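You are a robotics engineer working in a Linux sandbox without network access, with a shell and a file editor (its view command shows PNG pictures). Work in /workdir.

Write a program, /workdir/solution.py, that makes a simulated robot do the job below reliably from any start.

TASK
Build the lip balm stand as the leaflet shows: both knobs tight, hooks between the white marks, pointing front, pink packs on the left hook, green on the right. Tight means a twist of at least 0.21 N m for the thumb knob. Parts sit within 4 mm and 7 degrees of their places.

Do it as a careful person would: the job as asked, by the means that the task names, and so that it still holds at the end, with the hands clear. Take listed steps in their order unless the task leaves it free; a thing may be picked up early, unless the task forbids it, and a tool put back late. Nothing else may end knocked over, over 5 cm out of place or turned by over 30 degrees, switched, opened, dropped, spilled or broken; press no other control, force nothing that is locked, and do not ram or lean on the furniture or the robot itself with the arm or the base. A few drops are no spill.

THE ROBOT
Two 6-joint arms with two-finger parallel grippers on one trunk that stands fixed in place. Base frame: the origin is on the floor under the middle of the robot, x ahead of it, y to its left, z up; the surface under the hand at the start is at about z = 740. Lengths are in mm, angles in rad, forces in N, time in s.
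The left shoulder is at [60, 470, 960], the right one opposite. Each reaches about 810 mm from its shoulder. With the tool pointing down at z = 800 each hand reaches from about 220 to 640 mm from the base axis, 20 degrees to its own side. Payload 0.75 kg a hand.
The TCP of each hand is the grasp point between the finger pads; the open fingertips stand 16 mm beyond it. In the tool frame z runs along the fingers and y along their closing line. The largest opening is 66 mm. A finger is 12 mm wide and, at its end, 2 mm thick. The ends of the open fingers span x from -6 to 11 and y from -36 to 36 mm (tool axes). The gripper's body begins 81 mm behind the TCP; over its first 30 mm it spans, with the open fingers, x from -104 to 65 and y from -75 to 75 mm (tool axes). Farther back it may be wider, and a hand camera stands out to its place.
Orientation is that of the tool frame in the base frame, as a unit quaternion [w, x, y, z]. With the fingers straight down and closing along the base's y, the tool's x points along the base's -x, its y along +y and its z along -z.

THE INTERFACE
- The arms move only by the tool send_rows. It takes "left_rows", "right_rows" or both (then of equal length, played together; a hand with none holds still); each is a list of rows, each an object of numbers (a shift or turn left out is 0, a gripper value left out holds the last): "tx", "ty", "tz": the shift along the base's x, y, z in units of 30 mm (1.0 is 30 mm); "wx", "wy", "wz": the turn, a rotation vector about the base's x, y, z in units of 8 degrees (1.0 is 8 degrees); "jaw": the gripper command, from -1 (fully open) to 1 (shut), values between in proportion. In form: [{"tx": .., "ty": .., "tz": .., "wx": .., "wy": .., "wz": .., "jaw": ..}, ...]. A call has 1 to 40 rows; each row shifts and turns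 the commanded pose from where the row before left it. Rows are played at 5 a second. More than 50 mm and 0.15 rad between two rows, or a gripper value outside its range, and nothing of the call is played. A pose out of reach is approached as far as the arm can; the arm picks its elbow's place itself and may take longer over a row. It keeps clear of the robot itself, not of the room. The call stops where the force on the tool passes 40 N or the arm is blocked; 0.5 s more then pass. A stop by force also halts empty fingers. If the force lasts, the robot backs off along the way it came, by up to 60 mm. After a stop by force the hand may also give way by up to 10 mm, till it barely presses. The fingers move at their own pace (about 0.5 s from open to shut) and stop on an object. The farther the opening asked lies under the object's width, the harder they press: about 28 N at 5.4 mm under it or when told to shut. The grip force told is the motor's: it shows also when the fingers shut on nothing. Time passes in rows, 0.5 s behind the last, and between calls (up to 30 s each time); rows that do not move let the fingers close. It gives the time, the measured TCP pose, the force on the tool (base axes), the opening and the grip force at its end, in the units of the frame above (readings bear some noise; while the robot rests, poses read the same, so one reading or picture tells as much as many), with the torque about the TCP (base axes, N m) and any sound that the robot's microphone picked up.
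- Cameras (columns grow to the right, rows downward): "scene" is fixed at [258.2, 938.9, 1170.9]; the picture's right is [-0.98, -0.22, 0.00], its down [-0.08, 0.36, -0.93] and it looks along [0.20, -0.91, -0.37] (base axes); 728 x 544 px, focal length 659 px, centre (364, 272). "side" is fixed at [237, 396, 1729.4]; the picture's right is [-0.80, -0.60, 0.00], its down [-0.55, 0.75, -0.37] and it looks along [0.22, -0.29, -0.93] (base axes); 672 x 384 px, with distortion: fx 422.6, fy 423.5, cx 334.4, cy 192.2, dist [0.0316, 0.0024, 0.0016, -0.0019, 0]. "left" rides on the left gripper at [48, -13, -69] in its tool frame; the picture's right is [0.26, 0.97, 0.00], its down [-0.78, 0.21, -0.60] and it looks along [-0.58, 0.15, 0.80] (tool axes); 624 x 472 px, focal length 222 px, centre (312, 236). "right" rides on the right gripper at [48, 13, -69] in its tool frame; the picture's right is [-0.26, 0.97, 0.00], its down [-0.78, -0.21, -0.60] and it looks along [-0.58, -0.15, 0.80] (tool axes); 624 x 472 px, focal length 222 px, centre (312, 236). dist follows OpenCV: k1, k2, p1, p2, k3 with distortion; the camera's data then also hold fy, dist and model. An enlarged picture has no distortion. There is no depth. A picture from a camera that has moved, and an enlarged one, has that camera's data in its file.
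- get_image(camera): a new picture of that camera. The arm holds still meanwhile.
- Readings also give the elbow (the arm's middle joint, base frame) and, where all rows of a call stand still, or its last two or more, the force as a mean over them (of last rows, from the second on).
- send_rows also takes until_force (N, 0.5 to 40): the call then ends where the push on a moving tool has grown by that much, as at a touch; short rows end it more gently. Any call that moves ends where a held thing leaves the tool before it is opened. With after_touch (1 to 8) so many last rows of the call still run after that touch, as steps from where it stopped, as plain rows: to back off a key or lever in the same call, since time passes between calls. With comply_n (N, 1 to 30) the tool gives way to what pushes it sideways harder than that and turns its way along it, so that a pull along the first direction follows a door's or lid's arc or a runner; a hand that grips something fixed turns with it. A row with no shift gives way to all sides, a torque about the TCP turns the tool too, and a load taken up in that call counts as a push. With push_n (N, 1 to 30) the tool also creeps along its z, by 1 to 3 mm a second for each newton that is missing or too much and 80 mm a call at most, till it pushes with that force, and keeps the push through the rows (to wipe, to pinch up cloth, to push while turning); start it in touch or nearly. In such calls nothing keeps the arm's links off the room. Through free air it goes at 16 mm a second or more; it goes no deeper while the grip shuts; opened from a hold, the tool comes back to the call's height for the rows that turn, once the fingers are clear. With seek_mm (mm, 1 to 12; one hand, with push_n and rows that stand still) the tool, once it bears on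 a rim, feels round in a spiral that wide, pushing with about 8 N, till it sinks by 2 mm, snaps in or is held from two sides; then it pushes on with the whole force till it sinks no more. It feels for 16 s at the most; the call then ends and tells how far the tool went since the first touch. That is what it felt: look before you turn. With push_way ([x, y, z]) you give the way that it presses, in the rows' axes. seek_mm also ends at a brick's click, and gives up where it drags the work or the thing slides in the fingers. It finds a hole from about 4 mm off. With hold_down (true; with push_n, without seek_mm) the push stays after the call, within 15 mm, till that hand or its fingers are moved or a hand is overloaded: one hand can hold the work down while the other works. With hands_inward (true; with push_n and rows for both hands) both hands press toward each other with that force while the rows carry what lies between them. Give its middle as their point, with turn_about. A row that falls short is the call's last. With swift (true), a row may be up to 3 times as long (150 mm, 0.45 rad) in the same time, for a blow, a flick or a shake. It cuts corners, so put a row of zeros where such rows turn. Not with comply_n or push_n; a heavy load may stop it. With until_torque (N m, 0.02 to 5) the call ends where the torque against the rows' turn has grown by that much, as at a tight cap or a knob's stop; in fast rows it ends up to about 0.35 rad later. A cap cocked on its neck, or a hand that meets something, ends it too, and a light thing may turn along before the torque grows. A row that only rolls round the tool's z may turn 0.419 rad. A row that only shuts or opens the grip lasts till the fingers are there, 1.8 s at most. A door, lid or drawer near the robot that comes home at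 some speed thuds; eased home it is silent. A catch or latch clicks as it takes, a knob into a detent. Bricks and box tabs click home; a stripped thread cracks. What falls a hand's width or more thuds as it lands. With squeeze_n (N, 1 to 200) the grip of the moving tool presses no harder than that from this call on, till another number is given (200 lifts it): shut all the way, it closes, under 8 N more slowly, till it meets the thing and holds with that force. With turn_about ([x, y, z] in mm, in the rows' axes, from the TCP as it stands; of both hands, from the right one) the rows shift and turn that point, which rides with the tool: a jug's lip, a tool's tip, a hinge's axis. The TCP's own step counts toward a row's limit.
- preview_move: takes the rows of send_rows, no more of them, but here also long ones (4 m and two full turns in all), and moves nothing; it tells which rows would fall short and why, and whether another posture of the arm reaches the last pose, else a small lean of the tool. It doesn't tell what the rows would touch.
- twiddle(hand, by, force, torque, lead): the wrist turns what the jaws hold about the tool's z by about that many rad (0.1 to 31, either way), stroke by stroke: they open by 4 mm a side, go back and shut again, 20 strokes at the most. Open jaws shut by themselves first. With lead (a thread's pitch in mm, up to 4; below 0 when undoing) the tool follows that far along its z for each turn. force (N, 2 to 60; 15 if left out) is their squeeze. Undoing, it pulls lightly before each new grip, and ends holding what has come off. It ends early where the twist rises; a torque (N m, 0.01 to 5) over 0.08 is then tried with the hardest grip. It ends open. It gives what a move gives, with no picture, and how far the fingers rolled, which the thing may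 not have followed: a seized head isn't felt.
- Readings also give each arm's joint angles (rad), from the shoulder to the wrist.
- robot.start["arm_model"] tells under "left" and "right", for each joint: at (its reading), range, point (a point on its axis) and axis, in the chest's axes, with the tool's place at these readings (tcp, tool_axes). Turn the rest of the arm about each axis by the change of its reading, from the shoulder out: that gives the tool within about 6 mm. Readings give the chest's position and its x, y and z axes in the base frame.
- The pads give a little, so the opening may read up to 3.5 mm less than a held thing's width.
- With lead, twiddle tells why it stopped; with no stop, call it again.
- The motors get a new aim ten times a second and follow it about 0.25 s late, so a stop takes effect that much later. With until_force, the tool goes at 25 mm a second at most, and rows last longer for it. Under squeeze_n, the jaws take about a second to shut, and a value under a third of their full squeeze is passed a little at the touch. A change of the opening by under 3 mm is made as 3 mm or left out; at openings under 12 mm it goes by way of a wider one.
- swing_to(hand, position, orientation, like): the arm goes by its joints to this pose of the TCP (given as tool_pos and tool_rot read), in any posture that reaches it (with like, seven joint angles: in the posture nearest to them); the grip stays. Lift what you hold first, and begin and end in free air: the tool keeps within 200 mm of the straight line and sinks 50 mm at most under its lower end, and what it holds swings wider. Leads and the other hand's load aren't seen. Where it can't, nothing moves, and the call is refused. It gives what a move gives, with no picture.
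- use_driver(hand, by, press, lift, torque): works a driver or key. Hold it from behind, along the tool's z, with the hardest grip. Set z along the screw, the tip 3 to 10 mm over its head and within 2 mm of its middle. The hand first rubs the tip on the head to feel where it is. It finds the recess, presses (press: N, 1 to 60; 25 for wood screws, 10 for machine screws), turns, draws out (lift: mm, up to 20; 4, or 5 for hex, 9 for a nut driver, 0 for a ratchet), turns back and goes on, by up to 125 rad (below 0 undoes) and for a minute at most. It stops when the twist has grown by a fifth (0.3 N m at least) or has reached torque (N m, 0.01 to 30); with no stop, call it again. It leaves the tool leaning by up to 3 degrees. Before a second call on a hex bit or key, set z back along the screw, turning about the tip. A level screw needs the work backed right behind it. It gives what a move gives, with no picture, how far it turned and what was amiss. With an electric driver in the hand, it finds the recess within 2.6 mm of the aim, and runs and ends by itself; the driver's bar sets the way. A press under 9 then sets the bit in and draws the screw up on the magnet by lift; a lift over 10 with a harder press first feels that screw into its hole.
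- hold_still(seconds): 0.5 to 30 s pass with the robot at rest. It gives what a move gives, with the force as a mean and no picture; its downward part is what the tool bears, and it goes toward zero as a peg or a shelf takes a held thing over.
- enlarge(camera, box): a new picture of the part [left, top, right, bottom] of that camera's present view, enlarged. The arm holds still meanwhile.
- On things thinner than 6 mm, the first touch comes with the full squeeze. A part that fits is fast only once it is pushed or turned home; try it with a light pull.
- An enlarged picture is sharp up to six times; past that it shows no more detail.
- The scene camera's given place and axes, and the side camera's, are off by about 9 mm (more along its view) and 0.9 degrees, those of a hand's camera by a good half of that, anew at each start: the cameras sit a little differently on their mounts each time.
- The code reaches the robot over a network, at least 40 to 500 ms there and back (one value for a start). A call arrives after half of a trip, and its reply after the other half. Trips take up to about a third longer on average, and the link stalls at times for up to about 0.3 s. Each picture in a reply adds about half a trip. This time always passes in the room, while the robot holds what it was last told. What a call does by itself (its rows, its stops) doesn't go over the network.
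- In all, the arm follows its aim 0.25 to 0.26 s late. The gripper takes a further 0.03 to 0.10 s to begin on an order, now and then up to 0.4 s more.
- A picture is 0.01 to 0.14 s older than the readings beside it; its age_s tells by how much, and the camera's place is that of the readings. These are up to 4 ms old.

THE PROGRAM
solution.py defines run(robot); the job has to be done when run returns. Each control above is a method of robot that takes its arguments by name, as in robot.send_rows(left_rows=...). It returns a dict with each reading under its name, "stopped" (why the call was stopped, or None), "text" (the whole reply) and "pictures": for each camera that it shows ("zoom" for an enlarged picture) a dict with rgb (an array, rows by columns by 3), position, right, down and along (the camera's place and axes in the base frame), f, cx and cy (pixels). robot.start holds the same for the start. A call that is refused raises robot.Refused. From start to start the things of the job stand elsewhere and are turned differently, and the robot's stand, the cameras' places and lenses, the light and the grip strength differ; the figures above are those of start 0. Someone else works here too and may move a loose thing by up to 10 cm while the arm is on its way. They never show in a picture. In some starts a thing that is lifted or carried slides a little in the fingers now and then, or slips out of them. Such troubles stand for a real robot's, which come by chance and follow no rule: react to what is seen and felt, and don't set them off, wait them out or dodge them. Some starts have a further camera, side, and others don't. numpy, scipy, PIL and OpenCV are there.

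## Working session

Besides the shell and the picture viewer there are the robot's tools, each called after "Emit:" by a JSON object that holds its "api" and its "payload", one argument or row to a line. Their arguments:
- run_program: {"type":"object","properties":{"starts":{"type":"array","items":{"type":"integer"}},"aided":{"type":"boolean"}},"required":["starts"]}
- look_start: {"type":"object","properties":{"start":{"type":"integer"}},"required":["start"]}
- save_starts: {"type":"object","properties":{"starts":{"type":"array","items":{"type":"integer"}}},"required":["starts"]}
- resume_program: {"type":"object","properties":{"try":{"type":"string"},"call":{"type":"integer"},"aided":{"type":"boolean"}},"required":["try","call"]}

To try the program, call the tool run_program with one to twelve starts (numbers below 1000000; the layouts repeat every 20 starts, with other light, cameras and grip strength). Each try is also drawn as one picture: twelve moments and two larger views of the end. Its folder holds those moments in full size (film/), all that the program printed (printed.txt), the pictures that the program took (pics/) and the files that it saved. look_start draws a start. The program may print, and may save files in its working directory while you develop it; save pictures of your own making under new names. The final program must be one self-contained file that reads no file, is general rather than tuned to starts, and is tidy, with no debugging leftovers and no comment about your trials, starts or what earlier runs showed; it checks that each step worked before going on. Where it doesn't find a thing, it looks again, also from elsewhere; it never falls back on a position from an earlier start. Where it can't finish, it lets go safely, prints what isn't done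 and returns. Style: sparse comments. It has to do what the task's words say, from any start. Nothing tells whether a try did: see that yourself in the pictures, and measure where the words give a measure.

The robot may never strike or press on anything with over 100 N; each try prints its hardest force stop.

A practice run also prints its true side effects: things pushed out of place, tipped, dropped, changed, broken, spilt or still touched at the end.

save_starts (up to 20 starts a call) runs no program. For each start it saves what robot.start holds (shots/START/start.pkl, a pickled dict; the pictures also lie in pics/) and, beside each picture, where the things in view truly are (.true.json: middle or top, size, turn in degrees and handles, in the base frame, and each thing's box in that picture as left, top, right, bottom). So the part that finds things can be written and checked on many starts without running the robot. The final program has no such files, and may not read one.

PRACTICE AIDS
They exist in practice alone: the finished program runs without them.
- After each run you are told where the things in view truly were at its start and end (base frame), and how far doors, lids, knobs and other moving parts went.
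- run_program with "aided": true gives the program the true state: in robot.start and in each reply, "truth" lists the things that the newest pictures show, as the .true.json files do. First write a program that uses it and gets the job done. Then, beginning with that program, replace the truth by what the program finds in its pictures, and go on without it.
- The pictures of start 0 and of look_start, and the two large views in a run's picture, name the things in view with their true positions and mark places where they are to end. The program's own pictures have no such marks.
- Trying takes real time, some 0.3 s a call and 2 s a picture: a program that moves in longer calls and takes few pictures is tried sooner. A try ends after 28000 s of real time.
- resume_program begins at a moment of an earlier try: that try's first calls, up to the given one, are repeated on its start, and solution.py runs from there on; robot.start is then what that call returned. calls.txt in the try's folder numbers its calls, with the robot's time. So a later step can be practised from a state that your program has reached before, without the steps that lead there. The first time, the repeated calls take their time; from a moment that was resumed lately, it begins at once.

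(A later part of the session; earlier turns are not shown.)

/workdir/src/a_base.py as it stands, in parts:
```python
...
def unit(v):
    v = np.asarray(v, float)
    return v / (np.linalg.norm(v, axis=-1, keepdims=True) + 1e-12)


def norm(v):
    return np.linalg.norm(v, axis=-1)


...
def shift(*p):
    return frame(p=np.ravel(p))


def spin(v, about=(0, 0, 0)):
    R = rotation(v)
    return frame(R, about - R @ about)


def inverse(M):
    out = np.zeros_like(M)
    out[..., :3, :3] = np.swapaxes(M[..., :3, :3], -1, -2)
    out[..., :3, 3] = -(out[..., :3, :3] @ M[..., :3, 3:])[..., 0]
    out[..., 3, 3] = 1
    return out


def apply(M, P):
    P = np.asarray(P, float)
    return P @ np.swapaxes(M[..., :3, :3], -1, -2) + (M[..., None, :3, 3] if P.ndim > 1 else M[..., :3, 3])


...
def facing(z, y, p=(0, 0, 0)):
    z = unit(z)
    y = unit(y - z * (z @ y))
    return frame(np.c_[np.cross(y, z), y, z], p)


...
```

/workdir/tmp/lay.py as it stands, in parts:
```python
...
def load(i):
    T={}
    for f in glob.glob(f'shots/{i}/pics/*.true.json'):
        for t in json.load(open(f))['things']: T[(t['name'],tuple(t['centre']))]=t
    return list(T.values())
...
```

```bash
cd /workdir; df -h . | tail -1; du -sh runs/012_start3; ls runs/012_start3/pics | head -8; head -5 runs/012_start3/calls.txt | cut -c1-200; cat tmp/an3.py | head -40; python3 - <<'E'
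import sys; sys.path.insert(0,'tmp')
from lay import *
for i in range(20):
    T=load(i); pu=[t['centre'] for t in T if t['name']=='lotion pump']; po=sorted([t for t in T if t['name']=='square post'],key=lambda t:t['centre'][1])
    if pu and po: print(i,pu[0],'post',po[-1]['centre'][:2],po[-1]['yaw'],'gap',pu[0][1]-po[-1]['centre'][1], [ (t['name'],t['centre'],t['size'],t['yaw']) for t in T if t['name'] not in('lotion pump','square post','stand foot','cross bar','display hook','lip balm pack','thumb knob','parts block')][:2] if i in(0,19,3) else '')
E
```

```text
/dev/vda        252G  2.0G   80G   3% /
104M	runs/012_start3
000_left.json
000_left.png
000_right.json
000_right.png
000_scene.json
000_scene.png
000_side.json
000_side.png
1 1.3 s send_rows
2 2.3 s send_rows
3 3.2 s send_rows
4 4.2 s send_rows
5 8.1 s send_rows
import sys; sys.path.insert(0,'dev')
from kin import *
import pickle,cv2
img=np.full((900,1400,3),255,np.uint8)
am,log=pickle.load(open(f'runs/006_start0/log.pkl','rb'))
for hi,h in enumerate(('left','right')):
    K=Kin({'arm_model':am,'chest position':[0,0,960]},h)
    Q=np.array([joints(r,h) for _,r in log])*1000
    U=np.array([qs[h][-1] for qs,r in log])*1000
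    for j in range(6):
        y0=75+150*j; x0=20+hi*700
        cv2.line(img,(x0,y0),(x0+650,y0),(200,200,200))
        for k in(-10,10): cv2.line(img,(x0,y0+k*3),(x0+650,y0+k*3),(235,235,235))
        d=0
        for i in range(1,len(log)):
            m=U[i,j]-U[i-1,j]
            if m!=0:d=m
            c=(0,0,255) if d>0 else (255,0,0)
            cv2.circle(img,(x0+i*7,int(y0-3*(U[i,j]-Q[i,j]))),4 if m!=0 and abs(d)>25 else 2,c,-1)
cv2.imwrite('tmp/a.png',img)
0 [398.0, 484.0, 815.0] post [543.0, 402.0] -101.0 gap 82.0 [('pump rack', [473.0, 490.0, 785.0], [64.0, 230.0, 90.0], -90.0)]
1 [398.0, 484.0, 815.0] post [512.0, 410.0] -80.0 gap 74.0 
2 [398.0, 534.0, 815.0] post [518.0, 431.0] -100.0 gap 103.0 
3 [348.0, 434.0, 815.0] post [431.0, 354.0] -77.0 gap 80.0 [('pump rack', [423.0, 440.0, 785.0], [64.0, 230.0, 90.0], -90.0)]
5 [398.0, 484.0, 815.0] post [498.0, 400.0] -84.0 gap 84.0 
6 [348.0, 434.0, 815.0] post [461.0, 353.0] -103.0 gap 81.0 
7 [398.0, 484.0, 815.0] post [495.0, 390.0] -96.0 gap 94.0 
8 [398.0, 484.0, 815.0] post [516.0, 403.0] -79.0 gap 81.0 
9 [398.0, 534.0, 815.0] post [488.0, 416.0] -92.0 gap 118.0 
10 [448.0, 334.0, 815.0] post [570.0, 265.0] -81.0 gap 69.0 
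11 [448.0, 534.0, 815.0] post [566.0, 438.0] -80.0 gap 96.0 
12 [398.0, 334.0, 815.0] post [495.0, 253.0] -93.0 gap 81.0 
13 [398.0, 484.0, 815.0] post [522.0, 413.0] -101.0 gap 71.0 
14 [348.0, 434.0, 815.0] post [477.0, 346.0] -104.0 gap 88.0 
15 [348.0, 484.0, 815.0] post [456.0, 380.0] -97.0 gap 104.0 
16 [423.0, 434.0, 815.0] post [485.0, 316.0] -88.0 gap 118.0 
17 [398.0, 434.0, 815.0] post [538.0, 350.0] -95.0 gap 84.0 
18 [398.0, 484.0, 815.0] post [518.0, 401.0] -96.0 gap 83.0 
19 [423.0, 484.0, 815.0] post [481.0, 410.0] -84.0 gap 74.0 [('stand leaflet', [713.0, 240.0, 873.0], [420.0, 193.0, 265.0], -89.0)]
```

```bash
cd /workdir && cat > src/b_shape.py <<'E'
from a_base import *

# ---------------------------------------------------------------- outlines

CREASE, ROUND, PRINT = 0, 1, 2


class Shape:
    """A rigid thing: edges to match, convex solids that hide them and blocks to keep clear of."""

    def __init__(self, tone=None):
        self.tone, self.edges, self.solids, self.blocks, self.groups = tone, [], [], [], 0

    def edge(self, a, b, n1, n2, kind=CREASE, bevel=0.0, weight=1.0, polarity=1, join=False):
        """A crease lies between faces n1 and n2; a printed line lies on n1 with n2 pointing outward."""
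        self.groups += not join
        self.edges.append(np.r_[a, b, n1, n2, kind, bevel, weight, polarity, self.groups])

    def loop(self, points, normal, rim=True, bevel=0.0, weight=1.0, polarity=1):
        """A closed outline, anticlockwise about normal."""
        points, normal = np.asarray(points, float), np.asarray(normal, float)
        for i, (a, b) in enumerate(zip(points, np.roll(points, -1, 0))):
            out = unit(np.cross(b - a, normal))
            inset = bevel * (out + normal)
            join = norm(b - a) < 6 and i % max(1, len(points) // 6) > 0
            self.edge(a - inset, b - inset, normal, out, CREASE if rim else PRINT, bevel, weight, polarity, join)

    def hull(self, points):
        self.solids.append(np.unique(ConvexHull(np.asarray(points, float)).equations.round(4), axis=0))

    def block(self, low, high, pose=np.eye(4)):
        low, high = np.array(low, float), np.array(high, float)
        self.blocks.append((pose @ shift((low + high) / 2), (high - low) / 2))

    def box(self, low, high, bevel=0.0, skip=(), weight=1.0, base=1.0, block=True):
        """skip names the faces (1, 2, 3 for x, y, z, with sign) whose edges don't show."""
        low, high, eye = np.array(low, float), np.array(high, float), np.eye(3)
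        for k, si, sj in itertools.product(range(3), (-1, 1), (-1, 1)):
            i, j = (k + 1) % 3, (k + 2) % 3
            faces = (si * (i + 1), sj * (j + 1))
            if weight and not set(faces) & set(skip):
                a, b = low + bevel, high - bevel
                a[i] = b[i] = b[i] if si > 0 else a[i]
                a[j] = b[j] = b[j] if sj > 0 else a[j]
                self.edge(a, b, si * eye[i], sj * eye[j], CREASE, bevel, weight * (base if -3 in faces else 1))
        self.solids.append(np.r_[np.c_[eye, bevel / 2 - high], np.c_[-eye, low + bevel / 2]])
        if block:
            self.block(low, high)

    def rod(self, a, b, radius, ends=(1, 1), bevel=0.0, weight=1.0, sides=24):
        a, b = np.array(a, float), np.array(b, float)
        pose = facing(b - a, Y if abs(unit(b - a)[0]) > 0.9 else X, a)
        axis, length = pose[:3, 2], norm(b - a)
        for side in (-1, 1):
            self.edge(a + bevel * axis, b - bevel * axis, 0 * X, side * X, ROUND, radius, weight)
        for end, z, sense in zip(ends, (0, length), (-1, 1)):
            if end:
                rim = apply(pose, circle(radius, sides) + z * Z)[::sense]
                self.loop(rim, sense * axis, True, bevel, weight * end)
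        normals = unit(circle(1, 12)) @ pose[:3, :3].T
        caps = [np.r_[axis, bevel / 2 - axis @ b], np.r_[-axis, bevel / 2 + axis @ a]]
        self.solids.append(np.r_[np.c_[normals, bevel * 0.4 - radius * 0.95 - normals @ a], caps])
        self.block([-radius, -radius, 0], [radius, radius, length], pose)

    def finish(self):
        self.edges = np.reshape(self.edges, (-1, 17))
        balls = []
        for pose, half in self.blocks:
            r = max(half.min() * 1.15, 2.5)
            steps = [np.linspace(r - h, h - r, int(1.3 * h / r) + 1) if h > 1.2 * r else [0] for h in half]
            balls += [np.r_[apply(pose, p), r] for p in itertools.product(*steps)]
        self.balls = np.array(balls)
        self.corners = np.concatenate([apply(pose, CUBE * half) for pose, half in self.blocks])
        self.middle = (self.corners.min(0) + self.corners.max(0)) / 2
        return self

    def lines(self, eye):
        """The edges as seen from eye: their ends, outward directions, visibility and polarity."""
        E = self.edges
        a, b, n1, n2, kind, bevel = E[:, 0:3], E[:, 3:6], E[:, 6:9], E[:, 9:12], E[:, 12], E[:, 13:14]
        along, view = unit(b - a), eye - (a + b) / 2
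        view -= along * (view * along).sum(1)[:, None]
        distance = norm(view)[:, None] + 1e-9
        view /= distance
        f1, f2 = (n1 * view).sum(1), (n2 * view).sum(1)
        curved, printed = kind == ROUND, kind == PRINT
        out = np.cross(along, view)
        sense = (out * np.where(printed[:, None], n2, n1 + n2)).sum(1)
        out *= np.where(curved, n2[:, 0], np.where(sense >= 0, 1, -1))[:, None]
        outline = curved | ((f1 > 0) != (f2 > 0)) & ~printed
        visible = curved | np.where(printed, f1 > 0.1, (f1 > 0) | (f2 > 0))
        offset = bevel * np.where(outline[:, None], out + view * bevel / distance, unit(n1 + n2))
        return a + offset, b + offset, out, visible, E[:, 15] * (outline | printed)


CUBE = np.array(list(itertools.product((-1, 1), repeat=3)), float)


def circle(radius, sides=24):
    a = np.arange(sides) * 2 * np.pi / sides
    return radius * (1 + (np.pi / sides) ** 2 / 3) * np.c_[np.cos(a), np.sin(a), 0 * a]


def oblong(x, y, corner=0.0):
    """A rectangle of these half sizes with rounded corners."""
    points = []
    for k, (sx, sy) in enumerate([(1, 1), (-1, 1), (-1, -1), (1, -1)]):
        for a in np.linspace(k, k + 1, 4 if corner else 1) * np.pi / 2:
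            points.append([sx * (x - corner) + corner * np.cos(a), sy * (y - corner) + corner * np.sin(a), 0])
    return np.array(points)


def carried(solids, M):
    back = inverse(M)
    return [planes @ back for planes in solids]


def hidden(points, eye, solids, margin=0.0):
    """Which points can't be seen from eye for the solids."""
    if not len(solids) or not len(points):
        return np.zeros(len(points), bool)
    planes = np.concatenate(solids)
    starts = np.cumsum([0] + [len(s) for s in solids[:-1]])
    rays = eye - points
    slope = rays @ planes[:, :3].T
    slope[np.abs(slope) < 1e-9] = 1e-9
    t = (margin - points @ planes[:, :3].T - planes[:, 3]) / slope
    enter = np.maximum.reduceat(np.where(slope < 0, t, 0), starts, 1)
    leave = np.minimum.reduceat(np.where(slope > 0, t, 1), starts, 1)
    return ((np.minimum(leave, 1) - np.maximum(enter, 0)).max(1) * norm(rays)) > 0.6
E
cat > src/c_parts.py <<'E'
from b_shape import *

G = dict(fl=116, fw=75, ft=8, fr=1., sx=98.5, sy=37, so=12.5, si=8.6, sh=48, sr=.6,
         bx=98.5, bR=10, bh=20, bhole=4.6, bt=3, bz0=0, bz1=20, m1=25, m2=55, mw=1.2,
         pw=8, pl=190, pt=224, pR=4, pr=.6,
         kR=15.8, kh=21, kz=6, kr=1., kR2=11,
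         kl=150, kw=75, kt=16, ry=125, rw=65, rt=3, rh=56,
         hw=12, hf=5, hb=5, htop=2, hlow=20, hz=9, hR=2.5, hl=84, hty=93, htz=4.5, hpl=1.5, hlowb=12, hs=0,
         cw=26, ch=115, ct=1, cr=3, oz=101, ow=5.5, oh=5.5, orr=3,
         al=115, aw=32, at=10, ah=90, au=10, ae=12, aw2=25, al2=115,
         f0=6, f1=-6, f2=20, f3=-24, f4=1.5, f5=17, f6=2.8, f7=17, f8=2.8, f9=0.)


def foot_shape(g=G):
    s = Shape("dark")
    s.box([-g['fl'], -g['fw'], 0], [g['fl'], g['fw'], g['ft']], g['fr'], base=0.3)
    for x in (-g['sx'], g['sx']):
        s.box([x - g['so'], g['sy'] - g['so'], g['ft']], [x + g['so'], g['sy'] + g['so'], g['sh']], g['sr'], skip=(-3,))
        s.loop(oblong(g['si'], g['si']) + [x, g['sy'], g['sh']], Z, rim=False)
    return s.finish()


def bar_shape(g=G):
    s = Shape("dark")
    L = g['bx'] - g['bR'] + .5
    s.box([-L, -g['bt'], g['bz0']], [L, g['bt'], g['bz1']], .5, skip=(1, -1))
    for x in (-g['bx'], g['bx']):
        s.rod([x, 0, 0], [x, 0, g['bh']], g['bR'])
        s.loop(circle(g['bhole'], 16) + [x, 0, g['bh']], Z, rim=False)
        s.loop(circle(g['bhole'], 16)[::-1] + [x, 0, 0], -Z, rim=False)
    for mark, side in itertools.product((g['m1'], g['m2'], -g['m1'], -g['m2']), (-1, 1)):
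        x = mark + side * g['mw']
        s.edge([x, .6 - g['bt'], g['bz1']], [x, g['bt'] - .6, g['bz1']], Z, side * X, PRINT, polarity=-1)
        for y in (-1, 1):
            s.edge([x, y * g['bt'], g['bz0'] + 1], [x, y * g['bt'], g['bz1'] - 1], y * Y, side * X, PRINT, polarity=-1)
    return s.finish()


def post_shape(g=G):
    s = Shape()
    w = g['pw']
    s.box([-w, -w, 0], [w, w, g['pl']], g['pr'])
    s.rod([0, 0, g['pl']], [0, 0, g['pt']], g['pR'], (0, 1), .5, sides=12)
    return s.finish()


def knob_shape(g=G):
    s = Shape("red")
    s.rod([0, 0, g['kz']], [0, 0, g['kh']], g['kR'], bevel=g['kr'])
    s.rod([0, 0, 0], [0, 0, g['kz']], g['kR2'], (1, 0), weight=.5)
    return s.finish()


def block_shape(g=G):
    s = Shape("wood")
    s.box([-g['kw'], -g['kl'], 0], [g['kw'], g['kl'], g['kt']], 1, base=.3)
    s.box([-g['rw'], g['ry'] - g['rt'], g['kt']], [g['rw'], g['ry'] + g['rt'], g['rh']], .8, skip=(-3,), weight=.5)
    return s.finish()


def rack_shape(g=G):
    s = Shape("wood")
    s.box([-g['al'], -g['aw'], 0], [g['al'], g['aw'], g['at']], 1, base=.3, block=False)
    s.box([-g['al2'], -g['aw2'], g['ah'] - g['au']], [g['al2'], g['aw2'], g['ah']], 1, block=False)
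    s.block([-115, -32, 0], [115, 32, 90])
    for x in (-75, 0, 75):
        s.box([x - 16, -16, 90], [x + 16, 16, 133], weight=0)
        s.box([x - 7, -29, 118], [x + 7, -16, 133], weight=0)
    return s.finish()


def hook_shape(g=G):
    s = Shape()
    w = g['hw']
    s.box([-w, -g['hf'], 0], [w, g['hb'], g['htop']], .5)
    s.box([-w, -g['hf'], -g['hlow']], [w, -g['hf'] + g['hpl'], 0], .4, skip=(3,))
    s.box([-w, g['hb'] - g['hpl'], -g['hlowb']], [w, g['hb'], 0], .4, skip=(3,))
    knee = [0, -g['hl'], -g['hz'] + g['hs']]
    s.rod([0, -g['hf'], -g['hz']], knee, g['hR'], (0, 0), sides=12)
    s.rod(knee, [0, -g['hty'], -g['hz'] + g['htz']], g['hR'], (0, 1), sides=12)
    return s.finish()


def pack_shape(tone, g=G):
    s = Shape(tone)
    upright = spin(X * np.pi / 2)
    card = apply(upright, oblong(g['cw'], g['ch'] / 2, g['cr'])) + g['ch'] / 2 * Z
    hole = apply(upright, oblong(g['ow'], g['oh'], g['orr'])) + g['oz'] * Z
    for y in (-1, 1):
        s.loop(card[::-y] + y * g['ct'] * Y, y * Y)
        s.loop(hole[::y] + y * g['ct'] * Y, y * Y)
    t = g['ct'] * .9
    for x0, x1, z0, z1 in [(-25, 25, 1, 94.5), (-25, 25, 107.5, 114.5), (-25, -6.5, 80, 114), (6.5, 25, 80, 114)]:
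        s.box([x0, -t, z0], [x1, t, z1], weight=0, block=False)
    s.block([-26, -1, 0], [26, 1, 115])
    s.box([-12, -9.5, 15], [12, 9.5, 75], weight=0)
    return s.finish()


def finger_shape(side, g=G):
    """One finger with its tip's inner edge at y = 0."""
    s = Shape("dark")
    P = np.array([[g['f0'], 0, 16], [g['f1'], 0, 16], [g['f1'], g['f4'], 16], [g['f0'], g['f4'], 16],
                  [g['f2'], g['f6'], -35], [g['f3'], g['f8'], -35], [g['f3'], g['f7'], -35], [g['f2'], g['f5'], -35]]) * [1, side, 1]
    P[:4, 2] += g['f9']
    ring = [-side * Y, -X, side * Y, X]
    for i in range(4):
        j = (i + 1) % 4
        ring[i] = unit(np.cross(P[j] - P[i], P[i + 4] - P[i]))
        ring[i] *= np.sign(ring[i] @ (P[i] - P.mean(0)))
    for i in range(4):
        s.edge(P[i], P[(i + 1) % 4], Z, ring[i])
        s.edge(P[i], P[i] + .8 * (P[i + 4] - P[i]), ring[i - 1], ring[i])
    s.hull(P)
    s.hull(np.r_[P[4:], [[x, y * side, z] for x, z in [(31, -43), (31, -56), (-28, -55), (-22, -78), (24, -78)] for y in (3, 26)]])
    s.block([-6, -1, -35], [6, 1, 16])
    return s.finish()


MAKE = dict(foot=foot_shape, bar=bar_shape, post=post_shape, knob=knob_shape, block=block_shape, hook=hook_shape, rack=rack_shape,
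            pink=lambda g=G: pack_shape("pink", g), green=lambda g=G: pack_shape("green", g),
            fingera=lambda g=G: finger_shape(-1, g), fingerb=lambda g=G: finger_shape(1, g))
SHAPES = {name: make() for name, make in MAKE.items()}
E
python3 -c "
import sys; sys.path.insert(0,'src')
from c_parts import *
for k,s in SHAPES.items(): print(k,len(s.edges),len(s.solids),len(s.blocks),len(s.balls))"
```

```text
foot 36 3 3 730
bar 192 3 3 138
post 26 2 2 19
knob 76 2 2 34
block 20 2 2 442
hook 44 5 5 112
rack 24 8 7 16
pink 64 5 2 424
green 64 5 2 424
fingera 8 2 1 56
fingerb 8 2 1 56
```

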